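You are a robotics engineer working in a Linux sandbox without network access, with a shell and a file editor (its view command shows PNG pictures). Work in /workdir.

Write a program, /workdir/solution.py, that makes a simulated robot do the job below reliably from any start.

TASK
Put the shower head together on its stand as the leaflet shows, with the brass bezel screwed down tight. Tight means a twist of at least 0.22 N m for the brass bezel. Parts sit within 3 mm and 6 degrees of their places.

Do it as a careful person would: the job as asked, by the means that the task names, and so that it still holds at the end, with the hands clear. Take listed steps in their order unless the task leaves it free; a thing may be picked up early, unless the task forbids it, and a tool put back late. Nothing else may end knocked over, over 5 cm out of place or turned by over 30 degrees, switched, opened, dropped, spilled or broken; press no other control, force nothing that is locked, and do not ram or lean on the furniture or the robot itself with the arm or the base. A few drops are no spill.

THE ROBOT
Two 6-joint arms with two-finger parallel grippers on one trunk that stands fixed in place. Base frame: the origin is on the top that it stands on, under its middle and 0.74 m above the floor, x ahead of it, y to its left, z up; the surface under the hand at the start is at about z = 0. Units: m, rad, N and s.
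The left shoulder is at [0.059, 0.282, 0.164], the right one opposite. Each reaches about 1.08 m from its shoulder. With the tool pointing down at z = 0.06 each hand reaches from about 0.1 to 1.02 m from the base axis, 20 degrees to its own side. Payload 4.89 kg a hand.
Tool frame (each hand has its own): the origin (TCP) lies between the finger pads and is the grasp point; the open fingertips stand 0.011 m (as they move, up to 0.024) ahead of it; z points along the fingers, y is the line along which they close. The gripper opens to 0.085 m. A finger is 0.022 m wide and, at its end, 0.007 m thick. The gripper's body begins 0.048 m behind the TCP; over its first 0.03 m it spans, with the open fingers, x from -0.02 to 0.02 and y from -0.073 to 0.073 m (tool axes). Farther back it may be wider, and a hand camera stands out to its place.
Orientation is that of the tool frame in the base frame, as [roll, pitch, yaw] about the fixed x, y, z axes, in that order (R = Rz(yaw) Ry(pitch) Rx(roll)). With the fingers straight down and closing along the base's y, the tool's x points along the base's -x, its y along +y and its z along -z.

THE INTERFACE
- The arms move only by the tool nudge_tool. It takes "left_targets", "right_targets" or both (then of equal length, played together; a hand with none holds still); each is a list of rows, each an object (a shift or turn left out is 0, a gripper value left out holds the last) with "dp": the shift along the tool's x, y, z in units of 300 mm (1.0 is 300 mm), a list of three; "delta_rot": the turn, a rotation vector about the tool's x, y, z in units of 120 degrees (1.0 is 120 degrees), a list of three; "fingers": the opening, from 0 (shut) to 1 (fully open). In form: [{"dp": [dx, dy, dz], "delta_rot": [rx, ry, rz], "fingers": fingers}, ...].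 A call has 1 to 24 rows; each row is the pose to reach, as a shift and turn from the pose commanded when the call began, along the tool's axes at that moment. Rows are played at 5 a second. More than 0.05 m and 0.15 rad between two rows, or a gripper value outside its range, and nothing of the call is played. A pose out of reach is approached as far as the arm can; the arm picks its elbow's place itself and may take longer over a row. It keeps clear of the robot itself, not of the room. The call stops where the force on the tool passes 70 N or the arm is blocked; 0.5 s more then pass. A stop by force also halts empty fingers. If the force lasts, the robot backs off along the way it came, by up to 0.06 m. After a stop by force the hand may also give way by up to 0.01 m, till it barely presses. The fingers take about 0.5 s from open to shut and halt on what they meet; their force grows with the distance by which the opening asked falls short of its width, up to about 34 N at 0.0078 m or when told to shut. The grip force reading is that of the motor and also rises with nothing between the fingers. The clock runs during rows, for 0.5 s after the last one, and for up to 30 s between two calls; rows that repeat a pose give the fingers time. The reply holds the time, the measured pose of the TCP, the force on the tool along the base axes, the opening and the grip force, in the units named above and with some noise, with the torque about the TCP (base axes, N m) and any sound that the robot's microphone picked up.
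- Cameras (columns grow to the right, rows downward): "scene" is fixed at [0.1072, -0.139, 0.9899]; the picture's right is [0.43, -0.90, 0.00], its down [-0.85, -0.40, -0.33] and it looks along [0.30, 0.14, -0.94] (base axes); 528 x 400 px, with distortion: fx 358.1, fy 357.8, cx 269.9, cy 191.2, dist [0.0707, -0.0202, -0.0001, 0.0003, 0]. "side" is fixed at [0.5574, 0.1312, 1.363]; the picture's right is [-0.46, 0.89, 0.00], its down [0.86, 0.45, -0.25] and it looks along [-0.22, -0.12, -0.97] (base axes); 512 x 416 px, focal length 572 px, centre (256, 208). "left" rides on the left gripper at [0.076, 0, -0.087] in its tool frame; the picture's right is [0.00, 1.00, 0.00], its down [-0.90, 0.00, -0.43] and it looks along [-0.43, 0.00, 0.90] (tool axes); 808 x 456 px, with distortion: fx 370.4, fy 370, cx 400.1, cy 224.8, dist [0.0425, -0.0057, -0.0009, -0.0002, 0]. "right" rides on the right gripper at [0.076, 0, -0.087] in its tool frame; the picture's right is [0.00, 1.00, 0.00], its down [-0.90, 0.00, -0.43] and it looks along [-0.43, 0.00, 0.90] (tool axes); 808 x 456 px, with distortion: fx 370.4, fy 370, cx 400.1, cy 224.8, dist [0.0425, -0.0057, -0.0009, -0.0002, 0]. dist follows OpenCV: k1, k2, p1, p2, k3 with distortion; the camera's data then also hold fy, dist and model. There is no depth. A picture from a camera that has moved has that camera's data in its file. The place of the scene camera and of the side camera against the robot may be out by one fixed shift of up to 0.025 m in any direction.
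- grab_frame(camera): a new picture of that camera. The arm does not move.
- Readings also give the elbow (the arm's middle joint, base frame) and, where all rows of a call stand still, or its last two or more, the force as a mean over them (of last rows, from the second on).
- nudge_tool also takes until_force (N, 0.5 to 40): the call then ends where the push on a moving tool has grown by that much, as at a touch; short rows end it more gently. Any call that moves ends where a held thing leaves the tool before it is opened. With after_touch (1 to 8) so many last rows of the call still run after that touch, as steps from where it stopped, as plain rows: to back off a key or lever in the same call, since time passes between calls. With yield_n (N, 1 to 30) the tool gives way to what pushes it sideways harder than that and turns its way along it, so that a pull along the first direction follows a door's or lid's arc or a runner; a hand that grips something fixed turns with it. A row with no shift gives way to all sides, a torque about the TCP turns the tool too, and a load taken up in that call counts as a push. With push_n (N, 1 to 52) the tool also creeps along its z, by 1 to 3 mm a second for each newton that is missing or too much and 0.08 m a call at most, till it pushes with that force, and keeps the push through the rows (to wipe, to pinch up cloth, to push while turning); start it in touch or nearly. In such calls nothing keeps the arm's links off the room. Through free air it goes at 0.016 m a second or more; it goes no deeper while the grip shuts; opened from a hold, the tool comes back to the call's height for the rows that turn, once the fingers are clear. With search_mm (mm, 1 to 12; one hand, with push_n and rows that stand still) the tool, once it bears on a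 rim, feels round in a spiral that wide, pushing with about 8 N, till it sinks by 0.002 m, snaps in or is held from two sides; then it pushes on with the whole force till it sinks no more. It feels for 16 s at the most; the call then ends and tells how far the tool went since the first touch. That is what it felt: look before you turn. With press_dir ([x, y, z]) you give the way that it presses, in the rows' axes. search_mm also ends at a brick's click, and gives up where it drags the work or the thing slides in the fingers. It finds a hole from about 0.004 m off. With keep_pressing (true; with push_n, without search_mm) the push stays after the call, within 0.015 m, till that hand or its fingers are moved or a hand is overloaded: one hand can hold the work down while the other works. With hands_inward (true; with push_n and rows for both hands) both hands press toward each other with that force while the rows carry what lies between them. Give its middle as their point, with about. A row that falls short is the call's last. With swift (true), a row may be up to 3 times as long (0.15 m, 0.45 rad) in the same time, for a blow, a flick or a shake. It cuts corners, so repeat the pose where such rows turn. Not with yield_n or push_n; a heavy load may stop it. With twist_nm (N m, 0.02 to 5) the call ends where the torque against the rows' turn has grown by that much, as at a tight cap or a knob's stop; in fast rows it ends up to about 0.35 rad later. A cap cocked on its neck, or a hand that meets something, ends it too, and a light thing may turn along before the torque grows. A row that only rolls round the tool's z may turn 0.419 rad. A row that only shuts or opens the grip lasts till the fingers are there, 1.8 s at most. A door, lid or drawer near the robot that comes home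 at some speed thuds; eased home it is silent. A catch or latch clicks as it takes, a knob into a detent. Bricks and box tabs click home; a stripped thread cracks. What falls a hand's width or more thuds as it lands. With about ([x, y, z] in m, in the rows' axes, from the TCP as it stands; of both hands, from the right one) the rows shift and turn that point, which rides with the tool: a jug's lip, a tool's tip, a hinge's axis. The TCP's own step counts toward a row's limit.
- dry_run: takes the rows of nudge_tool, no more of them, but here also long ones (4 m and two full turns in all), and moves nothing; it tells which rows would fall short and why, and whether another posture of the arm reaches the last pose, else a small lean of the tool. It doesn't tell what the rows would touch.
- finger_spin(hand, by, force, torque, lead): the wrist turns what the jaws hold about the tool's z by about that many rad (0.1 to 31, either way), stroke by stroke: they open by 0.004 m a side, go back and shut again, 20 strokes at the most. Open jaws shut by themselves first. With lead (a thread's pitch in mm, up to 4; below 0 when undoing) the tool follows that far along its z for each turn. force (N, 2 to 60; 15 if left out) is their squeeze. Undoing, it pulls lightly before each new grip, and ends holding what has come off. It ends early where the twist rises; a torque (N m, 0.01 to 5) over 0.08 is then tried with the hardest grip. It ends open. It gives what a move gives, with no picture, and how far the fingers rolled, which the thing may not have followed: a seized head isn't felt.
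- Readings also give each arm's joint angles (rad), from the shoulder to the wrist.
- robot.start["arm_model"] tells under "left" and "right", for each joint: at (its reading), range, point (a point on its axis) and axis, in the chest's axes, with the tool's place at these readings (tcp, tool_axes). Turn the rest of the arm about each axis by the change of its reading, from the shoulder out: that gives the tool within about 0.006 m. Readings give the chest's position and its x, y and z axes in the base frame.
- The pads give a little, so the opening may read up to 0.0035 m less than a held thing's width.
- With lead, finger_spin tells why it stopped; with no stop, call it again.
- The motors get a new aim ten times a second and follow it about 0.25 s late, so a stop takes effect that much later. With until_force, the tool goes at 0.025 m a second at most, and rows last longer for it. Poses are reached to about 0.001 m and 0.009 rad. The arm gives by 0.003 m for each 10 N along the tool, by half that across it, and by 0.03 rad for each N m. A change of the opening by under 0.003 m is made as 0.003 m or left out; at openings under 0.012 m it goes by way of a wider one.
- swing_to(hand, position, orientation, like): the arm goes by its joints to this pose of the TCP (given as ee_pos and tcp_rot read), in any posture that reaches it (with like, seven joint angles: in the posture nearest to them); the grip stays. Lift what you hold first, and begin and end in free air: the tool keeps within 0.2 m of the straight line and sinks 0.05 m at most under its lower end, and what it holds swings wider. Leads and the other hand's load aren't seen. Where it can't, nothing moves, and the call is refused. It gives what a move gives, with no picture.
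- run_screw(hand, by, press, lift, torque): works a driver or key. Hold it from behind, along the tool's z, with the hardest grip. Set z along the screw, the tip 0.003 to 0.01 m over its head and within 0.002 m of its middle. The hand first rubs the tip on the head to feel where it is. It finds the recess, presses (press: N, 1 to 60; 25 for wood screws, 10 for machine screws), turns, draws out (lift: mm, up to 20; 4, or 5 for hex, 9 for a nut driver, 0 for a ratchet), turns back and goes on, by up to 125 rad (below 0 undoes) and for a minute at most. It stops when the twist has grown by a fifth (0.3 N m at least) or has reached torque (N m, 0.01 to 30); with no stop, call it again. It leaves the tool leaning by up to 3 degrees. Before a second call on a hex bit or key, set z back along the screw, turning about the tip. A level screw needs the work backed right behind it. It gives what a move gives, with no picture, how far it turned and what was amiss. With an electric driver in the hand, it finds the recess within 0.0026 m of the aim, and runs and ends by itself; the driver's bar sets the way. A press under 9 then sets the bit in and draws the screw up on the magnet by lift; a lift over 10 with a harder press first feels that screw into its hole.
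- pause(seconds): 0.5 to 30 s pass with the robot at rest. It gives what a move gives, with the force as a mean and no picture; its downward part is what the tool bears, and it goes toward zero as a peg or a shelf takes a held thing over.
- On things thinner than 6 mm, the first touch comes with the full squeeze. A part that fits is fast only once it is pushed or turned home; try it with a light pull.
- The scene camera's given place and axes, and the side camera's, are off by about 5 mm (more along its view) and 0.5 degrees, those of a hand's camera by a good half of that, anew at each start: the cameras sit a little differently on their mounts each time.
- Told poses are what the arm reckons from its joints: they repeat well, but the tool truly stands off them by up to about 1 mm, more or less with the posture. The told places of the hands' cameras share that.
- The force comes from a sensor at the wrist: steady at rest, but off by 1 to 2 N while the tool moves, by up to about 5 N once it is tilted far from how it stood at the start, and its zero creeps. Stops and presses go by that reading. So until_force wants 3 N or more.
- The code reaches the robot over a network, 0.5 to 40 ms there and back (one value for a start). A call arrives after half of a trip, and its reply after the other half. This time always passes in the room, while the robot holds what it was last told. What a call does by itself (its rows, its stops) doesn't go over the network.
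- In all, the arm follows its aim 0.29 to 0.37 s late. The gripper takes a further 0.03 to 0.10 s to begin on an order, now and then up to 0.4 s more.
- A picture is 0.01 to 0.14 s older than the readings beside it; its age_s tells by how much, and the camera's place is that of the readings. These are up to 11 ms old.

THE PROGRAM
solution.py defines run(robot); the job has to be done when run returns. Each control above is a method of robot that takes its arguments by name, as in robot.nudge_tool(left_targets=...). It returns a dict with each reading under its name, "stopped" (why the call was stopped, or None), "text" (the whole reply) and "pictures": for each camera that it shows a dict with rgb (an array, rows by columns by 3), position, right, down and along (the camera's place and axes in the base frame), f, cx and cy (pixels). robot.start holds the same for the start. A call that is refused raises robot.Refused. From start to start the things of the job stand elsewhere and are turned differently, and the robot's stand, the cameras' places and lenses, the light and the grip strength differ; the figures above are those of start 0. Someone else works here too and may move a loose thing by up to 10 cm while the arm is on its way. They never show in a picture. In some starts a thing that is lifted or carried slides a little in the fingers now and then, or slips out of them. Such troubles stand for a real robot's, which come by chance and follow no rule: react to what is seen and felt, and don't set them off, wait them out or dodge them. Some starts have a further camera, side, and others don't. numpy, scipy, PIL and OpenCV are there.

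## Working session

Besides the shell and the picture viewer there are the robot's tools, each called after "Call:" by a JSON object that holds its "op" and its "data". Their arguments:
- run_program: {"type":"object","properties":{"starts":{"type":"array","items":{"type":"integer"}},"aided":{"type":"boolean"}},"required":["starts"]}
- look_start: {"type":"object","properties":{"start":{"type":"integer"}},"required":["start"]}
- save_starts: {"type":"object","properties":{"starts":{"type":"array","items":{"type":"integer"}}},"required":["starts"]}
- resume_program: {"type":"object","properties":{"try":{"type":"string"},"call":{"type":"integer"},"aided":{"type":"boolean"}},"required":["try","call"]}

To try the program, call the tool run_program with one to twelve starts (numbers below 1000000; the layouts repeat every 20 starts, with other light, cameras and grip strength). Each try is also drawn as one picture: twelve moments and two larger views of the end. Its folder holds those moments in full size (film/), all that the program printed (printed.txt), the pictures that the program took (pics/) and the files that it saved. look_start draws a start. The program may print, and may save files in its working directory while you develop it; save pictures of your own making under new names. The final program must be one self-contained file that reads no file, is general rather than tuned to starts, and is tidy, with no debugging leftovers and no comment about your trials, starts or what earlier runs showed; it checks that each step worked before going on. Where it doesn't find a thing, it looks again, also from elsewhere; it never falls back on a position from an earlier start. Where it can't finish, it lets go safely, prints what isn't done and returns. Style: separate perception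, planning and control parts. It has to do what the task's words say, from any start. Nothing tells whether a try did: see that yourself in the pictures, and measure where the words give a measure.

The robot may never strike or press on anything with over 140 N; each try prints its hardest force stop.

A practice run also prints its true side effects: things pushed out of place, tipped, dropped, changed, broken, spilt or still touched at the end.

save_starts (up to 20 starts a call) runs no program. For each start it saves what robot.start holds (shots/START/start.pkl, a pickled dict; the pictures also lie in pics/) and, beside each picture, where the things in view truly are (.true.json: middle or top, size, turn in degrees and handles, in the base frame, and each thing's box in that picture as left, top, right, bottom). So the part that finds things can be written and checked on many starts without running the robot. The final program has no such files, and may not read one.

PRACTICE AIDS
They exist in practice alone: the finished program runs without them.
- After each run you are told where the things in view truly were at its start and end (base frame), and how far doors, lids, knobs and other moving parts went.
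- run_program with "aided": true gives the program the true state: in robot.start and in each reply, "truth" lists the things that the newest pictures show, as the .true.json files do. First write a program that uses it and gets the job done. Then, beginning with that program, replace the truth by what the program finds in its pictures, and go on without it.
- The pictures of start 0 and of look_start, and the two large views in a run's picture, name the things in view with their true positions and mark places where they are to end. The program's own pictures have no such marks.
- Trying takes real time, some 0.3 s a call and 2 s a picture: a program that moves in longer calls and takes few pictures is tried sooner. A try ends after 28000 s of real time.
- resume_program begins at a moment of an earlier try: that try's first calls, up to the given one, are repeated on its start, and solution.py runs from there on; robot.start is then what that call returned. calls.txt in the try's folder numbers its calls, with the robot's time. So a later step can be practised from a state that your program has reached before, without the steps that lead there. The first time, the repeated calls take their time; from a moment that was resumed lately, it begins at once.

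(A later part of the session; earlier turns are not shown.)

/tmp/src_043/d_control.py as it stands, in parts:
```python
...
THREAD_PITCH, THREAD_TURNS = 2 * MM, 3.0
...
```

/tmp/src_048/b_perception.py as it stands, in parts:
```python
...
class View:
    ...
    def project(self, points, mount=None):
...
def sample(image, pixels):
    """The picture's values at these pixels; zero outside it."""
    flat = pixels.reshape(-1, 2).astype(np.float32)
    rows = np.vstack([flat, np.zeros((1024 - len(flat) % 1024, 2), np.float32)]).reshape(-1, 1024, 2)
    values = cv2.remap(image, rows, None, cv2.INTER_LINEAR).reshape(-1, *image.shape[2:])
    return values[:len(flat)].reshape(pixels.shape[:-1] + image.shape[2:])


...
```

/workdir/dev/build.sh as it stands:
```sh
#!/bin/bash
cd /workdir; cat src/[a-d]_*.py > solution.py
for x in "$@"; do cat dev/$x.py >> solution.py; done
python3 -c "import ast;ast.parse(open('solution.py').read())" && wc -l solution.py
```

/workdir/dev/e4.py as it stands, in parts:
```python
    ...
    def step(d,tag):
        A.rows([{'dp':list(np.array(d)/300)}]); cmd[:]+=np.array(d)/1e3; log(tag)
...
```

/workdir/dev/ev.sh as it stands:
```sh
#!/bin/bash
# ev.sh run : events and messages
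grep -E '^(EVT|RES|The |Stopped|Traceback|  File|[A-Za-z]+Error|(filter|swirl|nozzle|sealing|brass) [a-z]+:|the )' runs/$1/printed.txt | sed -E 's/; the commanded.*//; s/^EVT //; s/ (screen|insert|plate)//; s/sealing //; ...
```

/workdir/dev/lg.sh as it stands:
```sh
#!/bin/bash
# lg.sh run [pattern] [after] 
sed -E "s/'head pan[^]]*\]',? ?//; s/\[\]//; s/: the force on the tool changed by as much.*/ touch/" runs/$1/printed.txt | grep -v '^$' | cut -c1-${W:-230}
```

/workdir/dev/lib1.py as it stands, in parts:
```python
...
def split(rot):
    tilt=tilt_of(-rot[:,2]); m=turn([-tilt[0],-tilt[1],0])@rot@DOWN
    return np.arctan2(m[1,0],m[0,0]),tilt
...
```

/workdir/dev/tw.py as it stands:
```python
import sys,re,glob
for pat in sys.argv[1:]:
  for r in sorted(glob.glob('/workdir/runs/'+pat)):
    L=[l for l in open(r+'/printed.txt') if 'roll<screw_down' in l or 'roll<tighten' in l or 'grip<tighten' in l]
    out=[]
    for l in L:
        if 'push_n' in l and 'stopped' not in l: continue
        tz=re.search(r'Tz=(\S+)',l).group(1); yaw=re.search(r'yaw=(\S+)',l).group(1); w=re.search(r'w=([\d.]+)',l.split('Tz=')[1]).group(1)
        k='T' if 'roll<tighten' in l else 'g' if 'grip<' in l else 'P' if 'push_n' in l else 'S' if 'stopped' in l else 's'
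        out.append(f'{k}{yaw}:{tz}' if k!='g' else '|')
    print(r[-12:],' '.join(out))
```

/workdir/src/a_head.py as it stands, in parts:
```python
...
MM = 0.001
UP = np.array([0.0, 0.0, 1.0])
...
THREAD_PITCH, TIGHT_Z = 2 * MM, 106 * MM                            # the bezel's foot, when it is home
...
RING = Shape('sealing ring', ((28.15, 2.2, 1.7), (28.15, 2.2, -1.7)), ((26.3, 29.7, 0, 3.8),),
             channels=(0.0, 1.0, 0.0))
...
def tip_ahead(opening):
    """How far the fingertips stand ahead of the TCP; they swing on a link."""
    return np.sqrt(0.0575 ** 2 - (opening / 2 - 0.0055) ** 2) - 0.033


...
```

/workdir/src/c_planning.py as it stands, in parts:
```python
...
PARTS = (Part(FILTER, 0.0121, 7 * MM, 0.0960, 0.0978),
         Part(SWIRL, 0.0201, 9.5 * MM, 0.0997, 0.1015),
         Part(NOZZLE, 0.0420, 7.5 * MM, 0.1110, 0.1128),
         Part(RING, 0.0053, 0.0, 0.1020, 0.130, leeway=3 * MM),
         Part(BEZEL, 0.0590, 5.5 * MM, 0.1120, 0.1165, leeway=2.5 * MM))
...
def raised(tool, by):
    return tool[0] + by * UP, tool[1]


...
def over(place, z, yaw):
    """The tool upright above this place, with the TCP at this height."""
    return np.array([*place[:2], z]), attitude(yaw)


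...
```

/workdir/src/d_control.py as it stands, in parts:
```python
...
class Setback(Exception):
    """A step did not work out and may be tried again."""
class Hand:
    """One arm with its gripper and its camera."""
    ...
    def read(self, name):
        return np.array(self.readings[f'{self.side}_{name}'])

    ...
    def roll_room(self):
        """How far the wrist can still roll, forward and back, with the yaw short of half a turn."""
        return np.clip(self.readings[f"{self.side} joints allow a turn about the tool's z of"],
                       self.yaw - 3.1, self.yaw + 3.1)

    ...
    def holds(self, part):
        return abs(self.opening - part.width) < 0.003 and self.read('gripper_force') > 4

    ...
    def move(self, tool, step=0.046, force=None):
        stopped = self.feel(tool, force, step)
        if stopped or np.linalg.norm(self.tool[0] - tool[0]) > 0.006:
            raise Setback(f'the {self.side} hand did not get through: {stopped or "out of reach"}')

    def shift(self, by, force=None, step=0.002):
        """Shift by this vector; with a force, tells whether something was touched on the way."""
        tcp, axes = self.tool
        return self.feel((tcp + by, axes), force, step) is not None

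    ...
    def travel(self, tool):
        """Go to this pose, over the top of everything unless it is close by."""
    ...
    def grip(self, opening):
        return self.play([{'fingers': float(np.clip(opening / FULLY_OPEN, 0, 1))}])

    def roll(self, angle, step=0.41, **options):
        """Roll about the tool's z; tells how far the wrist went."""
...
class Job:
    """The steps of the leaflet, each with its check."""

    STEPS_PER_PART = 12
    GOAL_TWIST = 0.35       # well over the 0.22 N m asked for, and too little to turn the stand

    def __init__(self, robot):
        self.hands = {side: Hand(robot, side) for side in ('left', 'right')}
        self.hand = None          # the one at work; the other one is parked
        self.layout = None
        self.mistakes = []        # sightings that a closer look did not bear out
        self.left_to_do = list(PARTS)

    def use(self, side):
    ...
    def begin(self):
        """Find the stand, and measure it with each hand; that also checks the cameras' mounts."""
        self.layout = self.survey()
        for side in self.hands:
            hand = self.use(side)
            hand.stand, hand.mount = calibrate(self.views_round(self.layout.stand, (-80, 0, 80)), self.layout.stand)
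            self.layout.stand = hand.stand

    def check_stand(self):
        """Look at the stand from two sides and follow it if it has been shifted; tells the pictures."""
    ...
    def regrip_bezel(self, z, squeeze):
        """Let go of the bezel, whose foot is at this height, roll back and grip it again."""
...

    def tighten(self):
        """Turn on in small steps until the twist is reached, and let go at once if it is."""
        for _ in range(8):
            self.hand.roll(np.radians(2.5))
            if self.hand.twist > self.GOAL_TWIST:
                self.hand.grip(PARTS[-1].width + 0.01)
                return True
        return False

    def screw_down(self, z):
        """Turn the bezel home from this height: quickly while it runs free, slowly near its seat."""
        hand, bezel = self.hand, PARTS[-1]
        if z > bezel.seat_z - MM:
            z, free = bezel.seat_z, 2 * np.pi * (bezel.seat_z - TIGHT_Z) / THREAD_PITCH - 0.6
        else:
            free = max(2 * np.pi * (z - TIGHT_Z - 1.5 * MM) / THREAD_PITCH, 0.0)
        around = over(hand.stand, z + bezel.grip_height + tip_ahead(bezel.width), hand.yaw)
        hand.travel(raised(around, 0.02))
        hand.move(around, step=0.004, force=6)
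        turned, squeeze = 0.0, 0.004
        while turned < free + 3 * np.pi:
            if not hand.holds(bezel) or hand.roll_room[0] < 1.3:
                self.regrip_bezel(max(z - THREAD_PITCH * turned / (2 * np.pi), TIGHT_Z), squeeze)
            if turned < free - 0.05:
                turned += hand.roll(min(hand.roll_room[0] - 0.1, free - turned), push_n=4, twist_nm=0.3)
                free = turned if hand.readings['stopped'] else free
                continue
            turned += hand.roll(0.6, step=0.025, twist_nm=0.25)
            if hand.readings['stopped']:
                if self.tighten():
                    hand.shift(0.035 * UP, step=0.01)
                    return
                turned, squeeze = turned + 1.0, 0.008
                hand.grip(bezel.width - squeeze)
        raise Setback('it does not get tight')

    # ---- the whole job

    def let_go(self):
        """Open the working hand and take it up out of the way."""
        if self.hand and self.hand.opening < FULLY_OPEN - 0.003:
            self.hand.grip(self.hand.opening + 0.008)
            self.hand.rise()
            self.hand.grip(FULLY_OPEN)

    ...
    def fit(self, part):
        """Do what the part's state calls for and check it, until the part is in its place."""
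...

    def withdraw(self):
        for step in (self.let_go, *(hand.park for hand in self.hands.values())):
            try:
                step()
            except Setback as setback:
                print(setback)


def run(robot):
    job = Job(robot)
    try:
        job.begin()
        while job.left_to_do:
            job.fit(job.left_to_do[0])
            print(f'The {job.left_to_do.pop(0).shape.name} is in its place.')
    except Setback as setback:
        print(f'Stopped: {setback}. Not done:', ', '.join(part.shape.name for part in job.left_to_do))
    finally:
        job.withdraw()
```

View /workdir/pics/t.png

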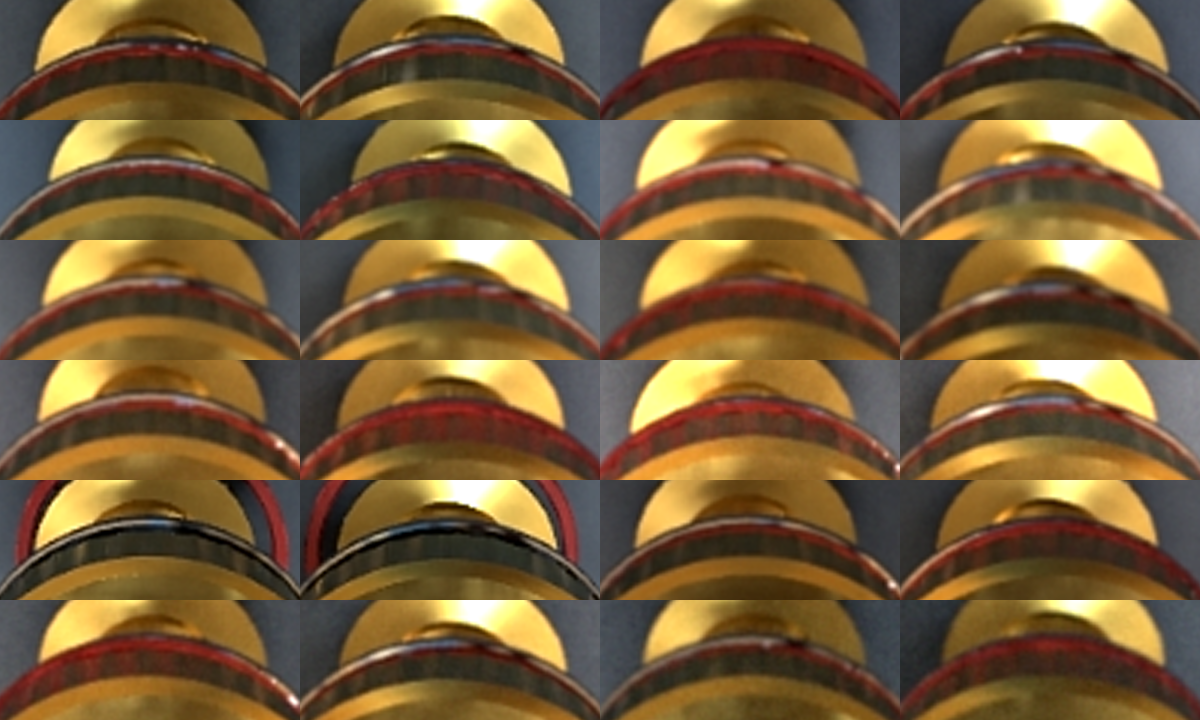

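```bash
cd /workdir; cp -r src /tmp/src_060; python3 - <<'E'
import re
p='src/d_control.py'; s=open(p).read()
a=s.index('    def tighten(self):'); b=s.index('    # ---- the whole job')
s=s[:a]+'''    def screw_down(self, z):
        """Turn the bezel home from this height: quickly while it runs free, then step by step.

        Near the seat no move ends in a stop, whose recoil would wrench the bezel back over the ring.
        """
        hand, bezel = self.hand, PARTS[-1]
        if z > bezel.seat_z - MM:
            z, free = bezel.seat_z, 2 * np.pi * (bezel.seat_z - TIGHT_Z) / THREAD_PITCH - 0.6
        else:
            free = max(2 * np.pi * (z - TIGHT_Z - 1.5 * MM) / THREAD_PITCH, 0.0)
        around = over(hand.stand, z + bezel.grip_height + tip_ahead(bezel.width), hand.yaw)
        hand.travel(raised(around, 0.02))
        hand.move(around, step=0.004, force=6)
        turned, squeeze, twists = 0.0, 0.004, []
        while turned < free + 3 * np.pi and len(twists) < 36:
            quick = turned < free - 0.05
            if not hand.holds(bezel) or hand.roll_room[0] < (1.3 if quick else 0.2):
                self.regrip_bezel(max(z - THREAD_PITCH * turned / (2 * np.pi), TIGHT_Z), squeeze)
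            if quick:
                turned += hand.roll(min(hand.roll_room[0] - 0.1, free - turned), push_n=4, twist_nm=0.3)
                free = turned if hand.readings['stopped'] else free
                continue
            turned += hand.roll(np.radians(3 if hand.twist > self.FREE_TWIST else 7), step=0.031)
            if hand.twist > self.FREE_TWIST:
                twists.append(hand.twist)
            if sum(twist > self.GOAL_TWIST for twist in twists) == 2:
                hand.grip(bezel.width + 0.01)
                hand.shift(0.035 * UP, step=0.01)
                return print(f'The bezel took a twist of {twists[-1]:.2f} N m.')
            if len(twists) == 18:
                squeeze = 0.008
                hand.grip(bezel.width - squeeze)
        raise Setback('it does not get tight')

'''+s[b:]
s=s.replace('''    GOAL_TWIST = 0.35       # well over the 0.22 N m asked for, and too little to turn the stand
''','''    FREE_TWIST = 0.13       # the bezel takes less than this while it runs free
    GOAL_TWIST = 0.33       # to be felt twice: well over the 0.22 N m asked for, too little to turn the stand
''')
s=s.replace('''    def withdraw(self):''','''    def check_seal(self):
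        """Make sure that the ring still lies under the tight bezel."""
        if not all(ring_shows(view, self.hand.stand) for view in self.check_stand()):
            self.left_to_do += [part for part in PARTS if part.shape is RING]
            raise Setback('the ring has been squeezed out from under the bezel')

    def withdraw(self):''')
s=s.replace('''is in its place.')
    except''','''is in its place.')
        job.check_seal()
    except''')
open(p,'w').write(s)
p='src/b_perception.py'; s=open(p).read()
s=s.rstrip('\n')+'''


def ring_shows(view, stand):
    """Whether a red line runs along under the near side of the tight bezel."""
    angle = np.arctan2(*(view.origin - stand[:3])[1::-1]) + np.linspace(-0.9, 0.9, 40)
    arc = stand[:3] * [1, 1, 0] + RING.radius * np.stack([np.cos(angle), np.sin(angle), 0 * angle], 1)
    heights = TIGHT_Z + np.arange(-8, 5, 0.5) * MM
    redness = sample(view.tint, view.project(arc + heights[:, None, None] * UP)) @ [0, 1, 0.5]
    return np.median(redness.max(0)) > 0.16


'''
open(p,'w').write(s)
E
sed -i "s/if 'push_n' in l and 'stopped' not in l: continue/if 'push_n' in l and 'stopped' not in l: continue/" dev/tw.py; dev/build.sh shim
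```

```text
1321 solution.py
```

Call:
{"op": "run_program", "data": {"starts": [240,241,242,243,244,245,246,247,248,249,250,251]}}

```text
start 240: the program ran to its end; ended at 344 s after 236 calls; force stops 0; side effects: none; picture: runs/060_start240/film.png
truly, at the start (base frame, m): filter screen middle [0.386, 0.235, 0.019], turned 125.0 degrees; swirl insert middle [0.469, 0.013, 0.018], turned -111.0 degrees; nozzle plate middle [0.386, 0.151, 0.018], turned 136.0 degrees; sealing ring middle [0.315, -0.24, 0.021], turned -90.0 degrees; brass bezel middle [0.459, -0.13, 0.018], turned -89.0 degrees; shower head leaflet middle [0.657, -0.076, 0.133], turned -95.0 degrees; shower head shell middle [0.335, -0.035, 0.062], turned -90.0 degrees; shower head board middle [0.37, -0.035, 0.011], turned -90.0 degrees
truly, at the end (base frame, m): filter screen middle [0.335, -0.035, 0.105], turned 130.0 degrees; swirl insert middle [0.335, -0.035, 0.108], turned -111.0 degrees; nozzle plate middle [0.335, -0.035, 0.118], turned 135.0 degrees; sealing ring middle [0.335, -0.036, 0.104], turned -90.0 degrees; brass bezel middle [0.335, -0.035, 0.113], turned -90.0 degrees

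start 241: the program ran to its end; ended at 428 s after 300 calls; force stops 0; side effects: none; picture: runs/060_start241/film.png
truly, at the start (base frame, m): filter screen middle [0.222, 0.153, 0.019], turned 153.0 degrees; swirl insert middle [0.474, -0.098, 0.018], turned 103.0 degrees; nozzle plate middle [0.499, 0.096, 0.018], turned -142.0 degrees; sealing ring middle [0.315, -0.19, 0.021], turned -90.0 degrees; brass bezel middle [0.483, -0.192, 0.018], turned 136.0 degrees; shower head leaflet middle [0.668, 0.014, 0.133], turned -92.0 degrees; shower head board middle [0.37, 0.015, 0.011], turned -90.0 degrees; shower head shell middle [0.335, 0.015, 0.062], turned -90.0 degrees
truly, at the end (base frame, m): filter screen middle [0.335, 0.015, 0.105], turned 154.0 degrees; swirl insert middle [0.335, 0.015, 0.108], turned 104.0 degrees; nozzle plate middle [0.335, 0.015, 0.118], turned -142.0 degrees; sealing ring middle [0.335, 0.015, 0.104], turned -96.0 degrees; brass bezel middle [0.335, 0.015, 0.113], turned 133.0 degrees

start 242: the program ran to its end; ended at 394 s after 275 calls; force stops 0; side effects: none; picture: runs/060_start242/film.png
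truly, at the start (base frame, m): filter screen middle [0.273, 0.098, 0.019], turned -88.0 degrees; swirl insert middle [0.376, -0.158, 0.018], turned 45.0 degrees; nozzle plate middle [0.493, -0.002, 0.018], turned 51.0 degrees; sealing ring middle [0.315, -0.24, 0.021], turned -90.0 degrees; brass bezel middle [0.44, -0.25, 0.018], turned -90.0 degrees; shower head leaflet middle [0.657, -0.055, 0.133], turned -87.0 degrees; shower head shell middle [0.335, -0.035, 0.062], turned -90.0 degrees; shower head board middle [0.37, -0.035, 0.011], turned -90.0 degrees
truly, at the end (base frame, m): filter screen middle [0.335, -0.035, 0.105], turned -87.0 degrees; swirl insert middle [0.335, -0.036, 0.108], turned 45.0 degrees; nozzle plate middle [0.335, -0.035, 0.118], turned 54.0 degrees; sealing ring middle [0.336, -0.036, 0.104], turned -82.0 degrees; brass bezel middle [0.335, -0.035, 0.113], turned -100.0 degrees

start 243: the program ran to its end; ended at 380 s after 270 calls; force stops 0; side effects: none; picture: runs/060_start243/film.png
truly, at the start (base frame, m): filter screen middle [0.177, 0.182, 0.019], turned 45.0 degrees; swirl insert middle [0.436, -0.001, 0.018], turned 161.0 degrees; nozzle plate middle [0.395, 0.173, 0.018], turned -61.0 degrees; sealing ring middle [0.265, -0.19, 0.021], turned -90.0 degrees; brass bezel middle [0.372, -0.132, 0.018], turned 155.0 degrees; shower head leaflet middle [0.621, -0.026, 0.133], turned -89.0 degrees
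truly, at the end (base frame, m): filter screen middle [0.284, 0.014, 0.106], turned 43.0 degrees; swirl insert middle [0.284, 0.013, 0.109], turned 155.0 degrees; nozzle plate middle [0.285, 0.014, 0.119], turned -63.0 degrees; sealing ring middle [0.282, 0.004, 0.093], turned -130.0 degrees; brass bezel middle [0.285, 0.015, 0.114], turned 150.0 degrees

start 244: the program ran to its end; ended at 443 s after 307 calls; force stops 0; side effects: none; picture: runs/060_start244/film.png
truly, at the start (base frame, m): filter screen middle [0.268, 0.19, 0.019], turned 76.0 degrees; swirl insert middle [0.496, -0.047, 0.018], turned 43.0 degrees; nozzle plate middle [0.406, 0.207, 0.018], turned -21.0 degrees; sealing ring middle [0.315, -0.19, 0.021], turned -90.0 degrees; brass bezel middle [0.49, -0.159, 0.018], turned 122.0 degrees; shower head leaflet middle [0.657, -0.024, 0.133], turned -91.0 degrees; shower head shell middle [0.335, 0.015, 0.062], turned -90.0 degrees; shower head board middle [0.37, 0.015, 0.011], turned -90.0 degrees
truly, at the end (base frame, m): filter screen middle [0.335, 0.015, 0.105], turned 76.0 degrees; swirl insert middle [0.336, 0.015, 0.108], turned 45.0 degrees; nozzle plate middle [0.336, 0.015, 0.118], turned -21.0 degrees; sealing ring middle [0.335, 0.015, 0.104], turned -102.0 degrees; brass bezel middle [0.335, 0.015, 0.113], turned 118.0 degrees

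start 245: the program ran to its end; ended at 410 s after 280 calls; force stops 0; side effects: none; picture: runs/060_start245/film.png
truly, at the start (base frame, m): filter screen middle [0.264, 0.188, 0.019], turned -32.0 degrees; swirl insert middle [0.494, 0.076, 0.018], turned -18.0 degrees; nozzle plate middle [0.404, 0.175, 0.018], turned 171.0 degrees; sealing ring middle [0.315, -0.24, 0.021], turned -90.0 degrees; brass bezel middle [0.41, -0.249, 0.018], turned 99.0 degrees; shower head leaflet middle [0.657, -0.046, 0.133], turned -92.0 degrees
truly, at the end (base frame, m): filter screen middle [0.335, -0.036, 0.105], turned -32.0 degrees; swirl insert middle [0.335, -0.035, 0.108], turned -18.0 degrees; nozzle plate middle [0.335, -0.035, 0.118], turned 170.0 degrees; sealing ring middle [0.334, -0.035, 0.104], turned -91.0 degrees; brass bezel middle [0.335, -0.035, 0.113], turned 97.0 degrees

start 246: the program ran to its end; ended at 349 s after 239 calls; force stops 0; side effects: none; picture: runs/060_start246/film.png
truly, at the start (base frame, m): filter screen middle [0.234, 0.138, 0.019], turned 143.0 degrees; swirl insert middle [0.509, -0.002, 0.018], turned -170.0 degrees; nozzle plate middle [0.356, 0.202, 0.018], turned -118.0 degrees; sealing ring middle [0.315, -0.19, 0.021], turned -90.0 degrees; brass bezel middle [0.432, -0.152, 0.018], turned 165.0 degrees; shower head leaflet middle [0.666, 0.031, 0.133], turned -90.0 degrees
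truly, at the end (base frame, m): filter screen middle [0.335, 0.015, 0.105], turned 142.0 degrees; swirl insert middle [0.335, 0.015, 0.108], turned -167.0 degrees; nozzle plate middle [0.335, 0.015, 0.118], turned -122.0 degrees; sealing ring middle [0.335, 0.014, 0.104], turned -95.0 degrees; brass bezel middle [0.335, 0.015, 0.113], turned 163.0 degrees

start 247: the program ran to its end; ended at 425 s after 280 calls; force stops 0; side effects: none; picture: runs/060_start247/film.png
truly, at the start (base frame, m): filter screen middle [0.226, 0.061, 0.019], turned -77.0 degrees; swirl insert middle [0.494, 0.018, 0.018], turned 27.0 degrees; nozzle plate middle [0.346, 0.148, 0.018], turned 150.0 degrees; sealing ring middle [0.315, -0.19, 0.021], turned -90.0 degrees; brass bezel middle [0.467, -0.127, 0.018], turned -97.0 degrees; shower head leaflet middle [0.65, -0.093, 0.133], turned -91.0 degrees
truly, at the end (base frame, m): filter screen middle [0.335, 0.015, 0.105], turned -76.0 degrees; swirl insert middle [0.336, 0.015, 0.108], turned 27.0 degrees; nozzle plate middle [0.336, 0.015, 0.118], turned 148.0 degrees; sealing ring middle [0.335, 0.016, 0.104], turned -91.0 degrees; brass bezel middle [0.335, 0.015, 0.113], turned -104.0 degrees

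start 248: the program ran to its end; ended at 387 s after 264 calls; force stops 0; side effects: none; picture: runs/060_start248/film.png
truly, at the start (base frame, m): filter screen middle [0.252, -0.149, 0.019], turned 34.0 degrees; swirl insert middle [0.453, -0.065, 0.018], turned 154.0 degrees; nozzle plate middle [0.485, 0.035, 0.018], turned -178.0 degrees; sealing ring middle [0.315, -0.24, 0.021], turned -90.0 degrees; brass bezel middle [0.444, -0.227, 0.018], turned 14.0 degrees; shower head leaflet middle [0.636, 0.001, 0.133], turned -90.0 degrees; shower head shell middle [0.335, -0.035, 0.062], turned -90.0 degrees; shower head board middle [0.37, -0.035, 0.011], turned -90.0 degrees
truly, at the end (base frame, m): filter screen middle [0.335, -0.035, 0.105], turned 34.0 degrees; swirl insert middle [0.335, -0.034, 0.108], turned 153.0 degrees; nozzle plate middle [0.335, -0.034, 0.118], turned -179.0 degrees; sealing ring middle [0.335, -0.034, 0.104], turned -86.0 degrees; brass bezel middle [0.335, -0.035, 0.113], turned 9.0 degrees

start 249: the program ran to its end; ended at 397 s after 263 calls; force stops 0; side effects: none; picture: runs/060_start249/film.png
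truly, at the start (base frame, m): filter screen middle [0.242, 0.027, 0.019], turned -16.0 degrees; swirl insert middle [0.452, -0.047, 0.018], turned 53.0 degrees; nozzle plate middle [0.471, -0.243, 0.018], turned -137.0 degrees; sealing ring middle [0.315, -0.29, 0.021], turned -90.0 degrees; brass bezel middle [0.35, -0.21, 0.018], turned 179.0 degrees; shower head leaflet middle [0.661, -0.006, 0.133], turned -87.0 degrees; shower head shell middle [0.335, -0.085, 0.062], turned -90.0 degrees; shower head board middle [0.37, -0.085, 0.011], turned -90.0 degrees
truly, at the end (base frame, m): filter screen middle [0.336, -0.087, 0.105], turned 164.0 degrees; swirl insert middle [0.336, -0.086, 0.108], turned 57.0 degrees; nozzle plate middle [0.336, -0.086, 0.119], turned -137.0 degrees; sealing ring middle [0.338, -0.084, 0.108], turned -87.0 degrees; brass bezel middle [0.336, -0.086, 0.113], turned 179.0 degrees

start 250: the program ran to its end; ended at 370 s after 268 calls; force stops 0; side effects: none; picture: runs/060_start250/film.png
truly, at the start (base frame, m): filter screen middle [0.259, 0.234, 0.019], turned 100.0 degrees; swirl insert middle [0.392, -0.136, 0.018], turned -96.0 degrees; nozzle plate middle [0.405, 0.208, 0.018], turned -64.0 degrees; sealing ring middle [0.265, -0.14, 0.021], turned -90.0 degrees; brass bezel middle [0.448, 0.021, 0.018], turned -14.0 degrees; shower head leaflet middle [0.604, 0.083, 0.133], turned -90.0 degrees; shower head board middle [0.32, 0.065, 0.011], turned -90.0 degrees
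truly, at the end (base frame, m): filter screen middle [0.285, 0.065, 0.105], turned 101.0 degrees; swirl insert middle [0.285, 0.065, 0.108], turned -95.0 degrees; nozzle plate middle [0.286, 0.065, 0.118], turned -63.0 degrees; sealing ring middle [0.285, 0.065, 0.104], turned -92.0 degrees; brass bezel middle [0.285, 0.065, 0.113], turned -16.0 degrees

start 251: the program ran to its end; ended at 355 s after 244 calls; force stops 0; side effects: none; picture: runs/060_start251/film.png
truly, at the start (base frame, m): filter screen middle [0.121, -0.03, 0.019], turned 146.0 degrees; swirl insert middle [0.356, -0.22, 0.018], turned 18.0 degrees; nozzle plate middle [0.289, 0.121, 0.018], turned -168.0 degrees; sealing ring middle [0.215, -0.29, 0.021], turned -90.0 degrees; brass bezel middle [0.34, -0.3, 0.018], turned -90.0 degrees; shower head leaflet middle [0.553, -0.064, 0.133], turned -85.0 degrees; shower head board middle [0.27, -0.085, 0.011], turned -90.0 degrees
truly, at the end (base frame, m): filter screen middle [0.235, -0.085, 0.105], turned 146.0 degrees; swirl insert middle [0.235, -0.086, 0.108], turned 17.0 degrees; nozzle plate middle [0.235, -0.085, 0.118], turned -168.0 degrees; sealing ring middle [0.235, -0.085, 0.104], turned -89.0 degrees; brass bezel middle [0.235, -0.085, 0.113], turned -99.0 degrees
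```

```bash
cd /workdir; python3 dev/tw.py '060*'; for r in runs/060_*; do dev/ev.sh $(basename $r) | grep -E '^(Stopped|The bezel took)' | tr '\n' ' '; echo; done; for s in 243 249; do echo == $s; dev/lg.sh 060_start$s | sed -n '/EVT stand brass/,$p' | grep -v look | cut -c1-150 | tail -n +18 | head -30; done; diff <(sed -n '/def regrip_bezel/,/the whole job/p' runs/047_start200/solution.py) <(sed -n '/def regrip_bezel/,/the whole job/p' runs/050_start212/solution.py)
```

```text
060_start240 s-3:0.04 s-10:0.05 s-17:0.03 s-24:0.02 s-31:0.20 s-33:0.46 s-36:0.53
060_start241 s-33:0.06 s-40:0.04 s-47:0.05 s-53:0.05 s-60:0.14 s-63:0.24 s-66:0.47 s-69:0.39
060_start242 s-5:0.01 s-12:-0.04 s-19:-0.05 s-26:0.02 s-33:0.03 s-40:0.20 s-42:0.32 s-45:0.42 s-48:0.47
060_start243 s-33:0.04 s-40:0.04 s-47:0.04 s-54:0.06 s-61:0.06 s-67:0.25 s-71:0.31 s-73:0.28 s-76:0.21 s-80:0.09 s-87:0.05 s-93:0.36 s-96:0.31 s-99:0.25 s-102:0.19 s-106:0.09 s-112:0.44
060_start244 s-12:0.06 s-20:0.06 s-27:0.05 s-34:0.04 s-40:0.07 s-47:0.27 s-50:0.48 s-53:0.48
060_start245 s-3:0.05 s-10:0.03 s-17:0.04 s-24:0.04 s-31:0.21 s-33:0.37 s-36:0.42
060_start246 s-23:0.00 s-30:0.01 s-37:-0.01 s-44:0.01 s-51:0.16 s-53:0.27 s-56:0.68 s-59:0.51
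060_start247 s-24:0.04 s-31:0.04 s-38:0.03 s-45:0.03 s-51:0.46 s-54:0.48
060_start248 s-5:0.01 s-12:0.03 s-19:0.02 s-26:0.02 s-33:0.03 s-40:0.04 s-46:0.35 s-49:0.40
060_start249 s-3:0.05 s-11:0.05 s-18:0.04 s-24:0.04 s-31:0.05 s-38:0.49 s-41:0.42
060_start250 s-32:0.05 s-40:0.00 s-46:0.03 s-53:0.03 s-60:0.04 s-67:0.18 s-70:0.32 s-73:0.52 s-76:0.48
060_start251 s-4:0.06 s-11:0.05 s-18:0.05 s-25:0.06 s-32:0.06 s-38:0.19 s-41:0.36 s-44:0.46
The bezel took a twist of 0.53 N m. 
The bezel took a twist of 0.39 N m. 
The bezel took a twist of 0.47 N m. 
The bezel took a twist of 0.44 N m. Stopped: the ring has been squeezed out from under the bezel. Not done: ring 
The bezel took a twist of 0.48 N m. 
The bezel took a twist of 0.42 N m. 
The bezel took a twist of 0.51 N m. 
The bezel took a twist of 0.48 N m. 
The bezel took a twist of 0.40 N m. 
The bezel took a twist of 0.42 N m. Stopped: the ring has been squeezed out from under the bezel. Not done: ring 
The bezel took a twist of 0.48 N m. 
The bezel took a twist of 0.46 N m. 
== 243
    314.1 r feel<move<settle n=1  p=[285.7  14.1 133.6] yaw=166 F=[-0.5  0.3 -0.9] Tz=0.00 w=69.2 
    314.9 r feel<move<settle n=1  p=[285.8  15.  133.7] yaw=166 F=[-0.1 -0.1 -0.7] Tz=0.00 w=69.2 
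    315.9 r grip<regrip_bezel<screw_down n=1  p=[285.9  14.9 133.8] yaw=166 F=[-0.2 -0.1 -0.6] Tz=0.00 w=59.2 
    320.0 r roll<screw_down<fit n=13 {'push_n': 4, 'twist_nm': 0.3} p=[284.9  14.4 131. ] yaw=-119 F=[-4.5 -4.6  3.1] Tz=0.06 w=58.4 
    321.4 r grip<regrip_bezel<screw_down n=1  p=[284.9  14.4 131. ] yaw=-119 F=[-0.5 -0.3 -0.5] Tz=0.02 w=69.2 
    324.6 r roll<regrip_bezel<screw_down n=13  p=[286.5  15.3 129.8] yaw=167 F=[-0.3 -0.4 -0.5] Tz=0.01 w=69.2 
    325.4 r feel<move<settle n=1  p=[285.2  14.2 130.8] yaw=167 F=[ 0.  -0.2 -0.8] Tz=0.00 w=69.2 
    326.2 r feel<move<settle n=1  p=[286.4  15.2 131.8] yaw=166 F=[-0.1 -0.4 -0.7] Tz=0.01 w=69.2 
    327.0 r feel<move<settle n=1  p=[286.2  14.2 132.8] yaw=166 F=[ 0.  -0.1 -0.8] Tz=0.00 w=69.2 
    327.8 r feel<move<settle n=1  p=[286.5  15.1 131.8] yaw=166 F=[-0.3 -0.2 -0.5] Tz=0.01 w=69.2 
    328.6 r feel<move<settle n=1  p=[285.4  15.2 131.8] yaw=167 F=[ 0.2 -0.1 -0.4] Tz=0.01 w=69.2 
    329.6 r grip<regrip_bezel<screw_down n=1  p=[285.5  14.9 132. ] yaw=167 F=[ 0.3  0.  -0.4] Tz=0.03 w=59.2 
    332.2 r roll<screw_down<fit n=9 {'push_n': 4, 'twist_nm': 0.3} p=[285.2  15.1 130.8] yaw=-26 F=[-1.  -1.2  2.3] Tz=0.06 w=59.2 
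    333.6 r roll<screw_down<fit n=4  p=[285.1  15.1 130.7] yaw=-33 F=[-0.8 -1.7  3.6] Tz=0.04 w=59.2 
    335.1 r roll<screw_down<fit n=4  p=[285.2  15.  130.6] yaw=-40 F=[-0.4 -0.6  2.9] Tz=0.04 w=59.2 
    336.4 r roll<screw_down<fit n=4  p=[285.2  15.  130.5] yaw=-47 F=[-0.8 -1.7  4.8] Tz=0.04 w=59.2 
    337.9 r roll<screw_down<fit n=4  p=[285.2  15.1 130.4] yaw=-54 F=[-0.4 -0.7  3.9] Tz=0.06 w=59.2 
    339.2 r roll<screw_down<fit n=4  p=[285.2  15.1 130.4] yaw=-61 F=[-0.1  0.5  1.8] Tz=0.06 w=59.2 
    340.7 r roll<screw_down<fit n=4  p=[285.2  15.1 130.3] yaw=-67 F=[ 0.1 -0.1  2.3] Tz=0.25 w=59.2 
    341.7 r roll<screw_down<fit n=2  p=[285.3  14.9 130. ] yaw=-71 F=[ 0.  -0.7  2.4] Tz=0.31 w=59.6 
    342.7 r roll<screw_down<fit n=2  p=[285.2  15.  129.9] yaw=-73 F=[ 0.3 -0.1 -0.1] Tz=0.28 w=59.6 
    343.7 r roll<screw_down<fit n=2  p=[285.2  15.  129.9] yaw=-76 F=[ 0.1 -0.2  0. ] Tz=0.21 w=59.6 
    344.7 r roll<screw_down<fit n=2  p=[285.2  15.1 129.9] yaw=-80 F=[ 0.3 -0.2 -0.1] Tz=0.09 w=59.2 
    346.1 r roll<screw_down<fit n=4  p=[285.2  14.4 130.2] yaw=-87 F=[ 0.7 -3.3  0.3] Tz=0.05 w=58.4 
    348.1 r roll<screw_down<fit n=4  p=[285.1  14.6 129.8] yaw=-93 F=[ 0.  -0.5  0.4] Tz=0.36 w=59.2 
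    349.1 r roll<screw_down<fit n=2  p=[285.1  14.7 129.7] yaw=-96 F=[ 0.3 -0.3 -0.6] Tz=0.31 w=59.6 
    350.1 r roll<screw_down<fit n=2  p=[285.1  14.8 129.7] yaw=-99 F=[ 0.1 -0.2 -0.3] Tz=0.25 w=59.6 
    351.1 r roll<screw_down<fit n=2  p=[285.1  14.8 129.7] yaw=-102 F=[ 0.  -0.1  0. ] Tz=0.19 w=59.2 
    352.1 r roll<screw_down<fit n=2  p=[285.2  14.9 129.7] yaw=-106 F=[ 0.2 -0.4 -0.1] Tz=0.09 w=58.8 
    354.1 r roll<screw_down<fit n=4  p=[285.4  15.2 129.7] yaw=-112 F=[ 0.3 -0.3 -0.3] Tz=0.44 w=58.8 
== 249
    335.5 r grip<regrip_bezel<screw_down n=1  p=[335.2 -84.8 133.4] yaw=-128 F=[-0.1  0.2  0.6] Tz=0.00 w=69.2 
    338.9 r roll<regrip_bezel<screw_down n=13  p=[335.  -83.8 131.9] yaw=166 F=[ 0.4 -0.2 -0.4] Tz=0.01 w=69.2 
    339.8 r feel<move<settle n=1  p=[336.  -84.9 133.6] yaw=166 F=[0.5 0.6 0.3] Tz=0.01 w=69.2 
    340.7 r feel<move<settle n=1  p=[334.8 -84.6 133.4] yaw=166 F=[0.  0.3 0.6] Tz=0.03 w=69.2 
    341.6 r feel<move<settle n=1  p=[335.7 -83.8 133.2] yaw=166 F=[ 1.  -0.4  0.4] Tz=0.02 w=69.2 
    342.5 r feel<move<settle n=1  p=[335.7 -84.  133.2] yaw=166 F=[ 0.5 -0.1  0.3] Tz=0.03 w=69.2 
    343.4 r feel<move<settle n=1  p=[334.8 -84.5 133.3] yaw=167 F=[-0.1 -0.3  0. ] Tz=0.00 w=69.2 
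    344.7 r grip<regrip_bezel<screw_down n=1  p=[334.9 -84.9 133.4] yaw=167 F=[-0.3 -4.   1. ] Tz=0.00 w=58.9 
    348.4 r roll<screw_down<fit n=13 {'push_n': 4, 'twist_nm': 0.3} p=[335.  -84.9 131.4] yaw=-128 F=[-1.1 -4.2  4.3] Tz=0.04 w=58.4 
    349.9 r grip<regrip_bezel<screw_down n=1  p=[335.  -84.9 131.3] yaw=-128 F=[ 0.7 -0.1  0.1] Tz=0.01 w=69.2 
    353.2 r roll<regrip_bezel<screw_down n=13  p=[335.  -84.5 130.1] yaw=166 F=[0.2 0.2 0.4] Tz=0.01 w=69.2 
    354.1 r feel<move<settle n=1  p=[334.8 -84.4 131.1] yaw=167 F=[-0.5  0.6  0. ] Tz=0.01 w=69.2 
    354.9 r feel<move<settle n=1  p=[335.8 -84.8 131.9] yaw=166 F=[-0.1  0.1  0.3] Tz=-0.01 w=69.2 
    355.8 r feel<move<settle n=1  p=[335.2 -83.6 132.1] yaw=166 F=[-0.2 -0.5  0. ] Tz=-0.01 w=69.2 
    356.7 r feel<move<settle n=1  p=[335.  -84.7 132.1] yaw=166 F=[ 0.  -0.1  0.2] Tz=0.00 w=69.2 
    357.6 r feel<move<settle n=1  p=[336.  -84.1 132. ] yaw=166 F=[-0.2  0.5  0.1] Tz=-0.01 w=69.2 
    358.9 r grip<regrip_bezel<screw_down n=1  p=[335.9 -85.1 132. ] yaw=166 F=[-1.7 -4.4  0.9] Tz=-0.03 w=58.9 
    361.2 r roll<screw_down<fit n=7 {'push_n': 4, 'twist_nm': 0.3} p=[334.7 -85.2 130.7] yaw=4 F=[-4.7 -1.2  3.8] Tz=0.05 w=58.4 
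    362.7 r roll<screw_down<fit n=4  p=[334.7 -85.1 130.6] yaw=-3 F=[-4.7 -2.   3.2] Tz=0.05 w=58.4 
    364.2 r roll<screw_down<fit n=4  p=[334.8 -85.  130.5] yaw=-11 F=[-4.6 -3.7  3.4] Tz=0.05 w=58.4 
    365.7 r roll<screw_down<fit n=4  p=[334.8 -85.  130.5] yaw=-18 F=[-4.9 -3.5  4.6] Tz=0.04 w=58.4 
    367.2 r roll<screw_down<fit n=4  p=[334.9 -84.9 130.4] yaw=-24 F=[-4.3 -2.4  0.4] Tz=0.04 w=58.4 
    368.7 r roll<screw_down<fit n=4  p=[334.9 -84.9 130.4] yaw=-31 F=[-3.3 -2.8  1.3] Tz=0.05 w=58.4 
    370.8 r roll<screw_down<fit n=4  p=[334.9 -85.6 130.1] yaw=-38 F=[-3.7 -7.4  2. ] Tz=0.49 w=58.9 
    371.9 r roll<screw_down<fit n=2  p=[334.9 -85.7 130. ] yaw=-41 F=[-2.9 -5.9  1.2] Tz=0.42 w=59.1 
    373.4 r grip<screw_down<fit n=1  p=[334.9 -85.7 129.9] yaw=-40 F=[-0.4  0.6 -0.1] Tz=-0.01 w=68.8 
    374.9 r feel<shift<screw_down n=4  p=[335.2 -84.4 165.3] yaw=-42 F=[-1.1 -0.2 -0.3] Tz=-0.01 w=68.8 
The bezel took a twist of 0.42 N m.
    376.0 r grip<let_go<inspect n=1  p=[335.2 -84.4 165.3] yaw=-42 F=[-0.9 -0.5  0. ] Tz=0.00 w=76.8 
    376.9 r feel<move<rise n=1  p=[335.  -84.6 179.6] yaw=-42 F=[-0.3  0.1 -0.1] Tz=-0.03 w=76.8 
8c8
<         self.check_grip(bezel)
---
>         hand.check_grip(bezel)
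```

```bash
cd /workdir; for r in runs/04[367]_* runs/050_* runs/060_*; do echo "$(basename $r) $(grep -E 'EVT stand (sealing|nozzle|brass)' $r/printed.txt | awk '{printf "%s:%s ", substr($3,1,1), $5}') | $(grep 'measure find_on_stand sealing' $r/printed.txt | tail -1 | sed -E 's/.*tilt/tilt/; s/truth.*//')"; done | cut -c1-170; for s in 124 125; do echo $s; awk '$4=="grab_frame"{printf "%s ", $2}' runs/053_start$s/calls.txt; echo; done
```

```text
043_start160  | 
043_start161  | 
043_start162  | 
043_start163  | 
043_start164  | 
043_start165  | 
043_start166  | 
043_start167  | 
043_start168  | 
043_start169  | 
043_start170  | 
043_start171  | 
046_start180 n:110.7 s:None s:None s:None s:102.2 b:112.0 b:105.7  | tilt [-1.6 -1.2] vs guess [-0.5 -0.4  0.2] 
046_start181 n:None n:110.5 s:None s:None s:102.3 b:None b:112.1 b:106.1  | tilt [ 0.7 -1.9] vs guess [-0.6  0.3  0.3] 
046_start182 n:110.7 s:None s:None s:None s:None b:112.1 b:105.7  | tilt [0.6 0.4] vs guess [ -0.2  -0.5 -13. ] 
046_start183 n:110.8 s:None s:None s:102.4 b:111.7 b:106.1  | tilt [-1.1 -1.1] vs guess [-0.4 -0.6  0.4] 
046_start184 n:110.1 s:None s:110.9 s:100.9 b:111.3 b:105.2  | tilt [-0.8 -0.2] vs guess [-0.3  0.4 -1.1] 
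046_start185 n:111.0 s:None s:101.6 b:111.8 b:105.5  | tilt [ 0.5 -0.6] vs guess [-0.2 -1.2 -0.4] 
046_start186 n:110.6 s:None s:101.8 b:112.2 b:106.4  | tilt [-0.8 -1. ] vs guess [-0.4  0.2 -0.2] 
046_start187 n:109.8 s:None s:102.7 b:112.5 b:106.3  | tilt [ 1. -0.] vs guess [-0.7  0.6  0.7] 
046_start188 n:110.5 s:None s:None s:None s:None b:None b:111.9 b:106.1  | tilt [2.2 4.9] vs guess [  0.2  -0.  -14.1] 
046_start189 n:110.6 s:None s:101.2 b:111.2 b:105.3  | tilt [ 0.9 -0.3] vs guess [ 0.  -0.6 -0.8] 
046_start190 n:None n:111.0 s:None s:101.9 b:111.9 b:105.8  | tilt [-2.2 -1.4] vs guess [ 0.4 -0.8 -0.1] 
046_start191 n:110.8 s:None s:None s:102.7 b:111.8 b:106.0  | tilt [ 0.  -1.5] vs guess [-0.4  0.1  0.7] 
047_start200 n:110.7 s:100.9 b:111.9 b:105.5  | tilt [-0.4 -1.3] vs guess [ 0.5 -1.  -1.1] 
047_start201 n:None n:110.7 s:111.3 s:101.8 b:111.5 b:105.1  | tilt [ 0.9 -0.3] vs guess [-0.8  0.7 -0.2] 
047_start202 n:110.0 s:102.0 b:111.3 b:105.4  | tilt [-0.6 -3. ] vs guess [ 0.6 -0.3 -0. ] 
047_start203 n:110.8 s:101.0 b:None b:111.6 b:105.4  | tilt [-0.2  0.5] vs guess [ 0.1 -1.  -1. ] 
047_start204 n:110.2 s:101.4 b:112.1 b:105.8  | tilt [-0.6  0.2] vs guess [-0.  -0.9 -0.6] 
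047_start205 n:110.7 s:111.1 s:102.3 b:112.3 b:105.7  | tilt [-1.8 -0.5] vs guess [0.3 0.1 0.3] 
047_start206 n:110.6 s:110.6 s:102.2 b:112.0 b:105.8  | tilt [-1.1 -0.1] vs guess [-0.7 -1.   0.2] 
047_start207 n:None n:110.8 s:102.4 b:112.1 b:105.7  | tilt [ 2.8 -0.3] vs guess [-0.6  0.3  0.4] 
047_start208 n:110.6 s:102.4 b:None b:111.3 b:105.1  | tilt [1.  0.2] vs guess [0.1 0.  0.4] 
047_start209 n:110.6 s:102.1 b:111.9 b:106.1  | tilt [-0.4 -0.4] vs guess [ 0.4 -0.8  0.1] 
047_start210 n:110.8 s:100.7 b:None b:None b:None b:111.4 b:104.9  | tilt [-0.4 -0.9] vs guess [ 0.2 -0.9 -1.3] 
047_start211 n:110.6 s:112.1 s:110.0 s:102.2 b:112.5 b:106.1  | tilt [-0.4 -1.6] vs guess [ 0.6 -0.5  0.2] 
050_start212 n:110.2 s:None s:101.8 b:111.7 b:105.9  | tilt [ 2.7 -0.3] vs guess [ 0.2 -0.1 -0.2] 
050_start213 n:110.7 s:109.7 s:102.0 b:None b:112.1 b:106.0  | tilt [-0.1 -0.3] vs guess [-0.7 -0.7  0. ] 
050_start214 n:110.1 s:None s:111.6 s:102.4 b:112.1 b:105.8  | tilt [-0.2 -1.7] vs guess [-0.5  0.3  0.4] 
050_start215 n:110.3 s:101.6 b:111.9 b:105.9  | tilt [0.9 0. ] vs guess [ 0.2 -1.  -0.4] 
050_start216 n:110.6 s:110.6 s:101.6 b:111.6 b:105.6  | tilt [ 0.2 -1.9] vs guess [ 0.6 -0.2 -0.4] 
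050_start217 n:None n:110.6 s:102.7 b:112.5 b:106.4  | tilt [-1.   0.2] vs guess [-0.4 -1.3  0.7] 
050_start218 n:None n:110.5 s:111.6 s:100.8 b:None b:111.9 b:105.6  | tilt [1.2 1.2] vs guess [ 0.   1.1 -1.2] 
050_start219 n:110.7 s:101.4 b:111.3 b:105.2  | tilt [ 1.4 -0.2] vs guess [ 0.1 -0.7 -0.6] 
050_start226 n:110.4 s:101.3 b:112.1 b:105.8  | tilt [2.1 0.1] vs guess [-0.   0.9 -0.7] 
050_start230 n:None n:110.7 s:111.4 s:102.2 b:112.0 b:105.6  | tilt [ 1.1 -0.2] vs guess [0.  0.5 0.2] 
060_start240 n:110.4 s:101.0 b:111.9 b:105.3  | tilt [-1.5 -1.6] vs guess [ 0.6 -0.9 -1. ] 
060_start241 n:110.5 s:110.9 s:102.6 b:111.5 b:105.8  | tilt [ 0.  -0.1] vs guess [0.2 0.1 0.6] 
060_start242 n:110.6 s:102.3 b:None b:None b:112.2 b:106.0  | tilt [-0.1 -1.4] vs guess [ 0.2 -0.5  0.3] 
060_start243 n:111.5 s:101.9 b:111.8 b:106.3  | tilt [-0.6 -1.4] vs guess [ 0.6  0.  -0.1] 
060_start244 n:111.3 s:112.2 s:102.7 b:112.2 b:106.1  | tilt [-0.3 -1.9] vs guess [-0.8 -0.   0.7] 
060_start245 n:110.5 s:110.6 s:101.3 b:112.0 b:105.7  | tilt [-0.2  0.6] vs guess [-1.   0.4 -0.7] 
060_start246 n:110.2 s:102.2 b:111.8 b:105.6  | tilt [2.  0.2] vs guess [-0.5 -0.4  0.2] 
060_start247 n:110.7 s:110.8 s:100.9 b:111.8 b:105.8  | tilt [0.9 1.3] vs guess [-0.3  1.  -1.1] 
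060_start248 n:None n:110.4 s:101.7 b:112.3 b:106.2  | tilt [1.4 0.9] vs guess [-1.   0.8 -0.3] 
060_start249 n:110.6 s:102.5 b:111.9 b:105.9  | tilt [ 2.  -0.3] vs guess [-1.1 -0.4  0.5] 
060_start250 n:110.9 s:None s:102.8 b:112.2 b:106.8  | tilt [ 0.3 -1.7] vs guess [-0.9 -0.   0.8] 
060_start251 n:111.0 s:101.5 b:111.3 b:106.1  | tilt [0.3 0.2] vs guess [ 0.3  0.5 -0.5] 
124
4.8 7.0 13.9 16.8 19.7 26.6 29.5 32.2 36.3 36.3 42.1 52.7 65.0 68.9 82.3 82.4 87.3 88.6 104.4 122.3 126.0 129.7 129.7 134.5 145.4 157.8 161.7 231.6 235.3 236.2 
125
5.7 8.0 14.8 17.6 20.6 27.9 31.8 34.8 39.0 39.1 45.4 57.7 73.6 77.3 90.7 90.8 96.0 113.3 127.2 131.0 134.6 134.7 139.5 150.9 164.5 168.3 235.7 239.4 240.6 
```

```bash
cd /workdir; cat > dev/x13.py <<'E'

class Blown(Exception): pass
def run(robot):
    import time, traceback, sys
    np.set_printoptions(precision=2, suppress=True, linewidth=220)
    job = Job(robot); t0 = time.time(); log = []; state = {}
    def T(k): return next((t for t in job.hand.readings.get('truth') or [] if t['name'][:4] == k), None)
    play = Hand.play
    def checked(self, rows, **options):
        stopped = play(self, rows, **options); ring, bez = T('seal'), T('bras')
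        if 'tag' in state and ring and bez:
            log.append('%s h%.1f b%s w%.1f T%.2f F%s dt%.1f' % (state['tag'], np.degrees(self.yaw), bez['yaw'], self.opening * 1e3, self.twist, self.read('wrist_force'), self.readings['clock'] - state.get('clock', 0))); state['clock'] = self.readings['clock']
            if abs(ring['centre'][2] - 0.104) > 0.0015 or np.linalg.norm(np.subtract(ring['centre'], bez['centre'])[:2]) > 0.0035 or 'stops so far' in self.readings['text']:
                print('EVT EVENT', state['tag'], ring['centre'], ring['tilt'], bez['centre'], [l for l in self.readings['text'].split('\n') if 'stops so far' in l]); print('\n'.join(log[-6:])); raise Blown
        return stopped
    Hand.play = checked; screw = Job.screw_down
    def screwing(self, z):
        state['tag'] = 'first'; print('EVT ring', T('seal')); screw(self, z); raise StopIteration
    Job.screw_down = screwing
    try:
        try:
            job.begin(); del job.left_to_do[:2]
            while job.left_to_do: job.fit(job.left_to_do[0]); job.left_to_do.pop(0)
        except StopIteration: pass
        H = job.hand; rng = np.random.default_rng(int(abs(H.stand[0] * 1e8)) % 100000); tight = T('bras')['yaw']
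        print('EVT begin', T('seal'), tight, 'real %.0f' % (time.time() - t0))
        def regrip(yaw, tip, squeeze):
            pose = over(H.stand, tip + tip_ahead(0.059), yaw); H.move(pose); H.move(pose); H.grip(0.059 - squeeze)
        def behind(): return (T('bras')['yaw'] - tight + 60) % 360 - 60
        for i in range(60):
            if time.time() - t0 > LIMIT: break
            name = list(WAYS)[rng.integers(len(WAYS))]; state['tag'] = 'undo'
            regrip(np.radians(rng.uniform(-110, -88)), 0.111, 0.008); H.roll(-0.4, step=0.1); H.roll(-3.0); H.grip(0.069)
            if behind() < 100: print('EVT stuck', behind()); continue
            state['tag'] = name + '-free'; regrip(H.yaw + rng.uniform(-0.2, 0.2), 0.1125, WAYS[name][0])
            H.roll(np.radians(behind() - 16 - rng.uniform(0, 7)), push_n=4); state['tag'] = name; n = len(log)
            WAYS[name][1](H); state['tag'] = name + '-open'; H.grip(0.069)
            print('CYC', i, name, 'end %+.0f' % behind(), ' '.join(l.split()[3] + l.split()[4] for l in log[n:-1]), T('seal')['centre'], T('seal')['yaw'], 'real %.0f' % (time.time() - t0), flush=True)
    except Blown: pass
    except Exception: traceback.print_exc(file=sys.stdout)
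    print('\n' * 3000)
def _steps(H):
    felt = 0
    for _ in range(16):
        H.roll(np.radians(3 if H.twist > 0.13 else 7), step=0.031); felt += H.twist > 0.33
        if felt == 2: break
def _quick(H):
    for _ in range(8):
        H.roll(np.radians(4), step=0.07)
        if H.twist > 0.11: break
    H.roll(np.radians(9), step=0.16)
def _gentle(H):
    for _ in range(16):
        H.roll(np.radians(1.2 if H.twist > 0.1 else 4), step=0.031)
        if H.twist > 0.26: break
WAYS = {'steps': (0.004, _steps), 'quick': (0.004, _quick), 'gentle': (0.004, _gentle), 'hard': (0.008, _quick)}
LIMIT = 3000
E
dev/build.sh x13
```

```text
1315 solution.py
```

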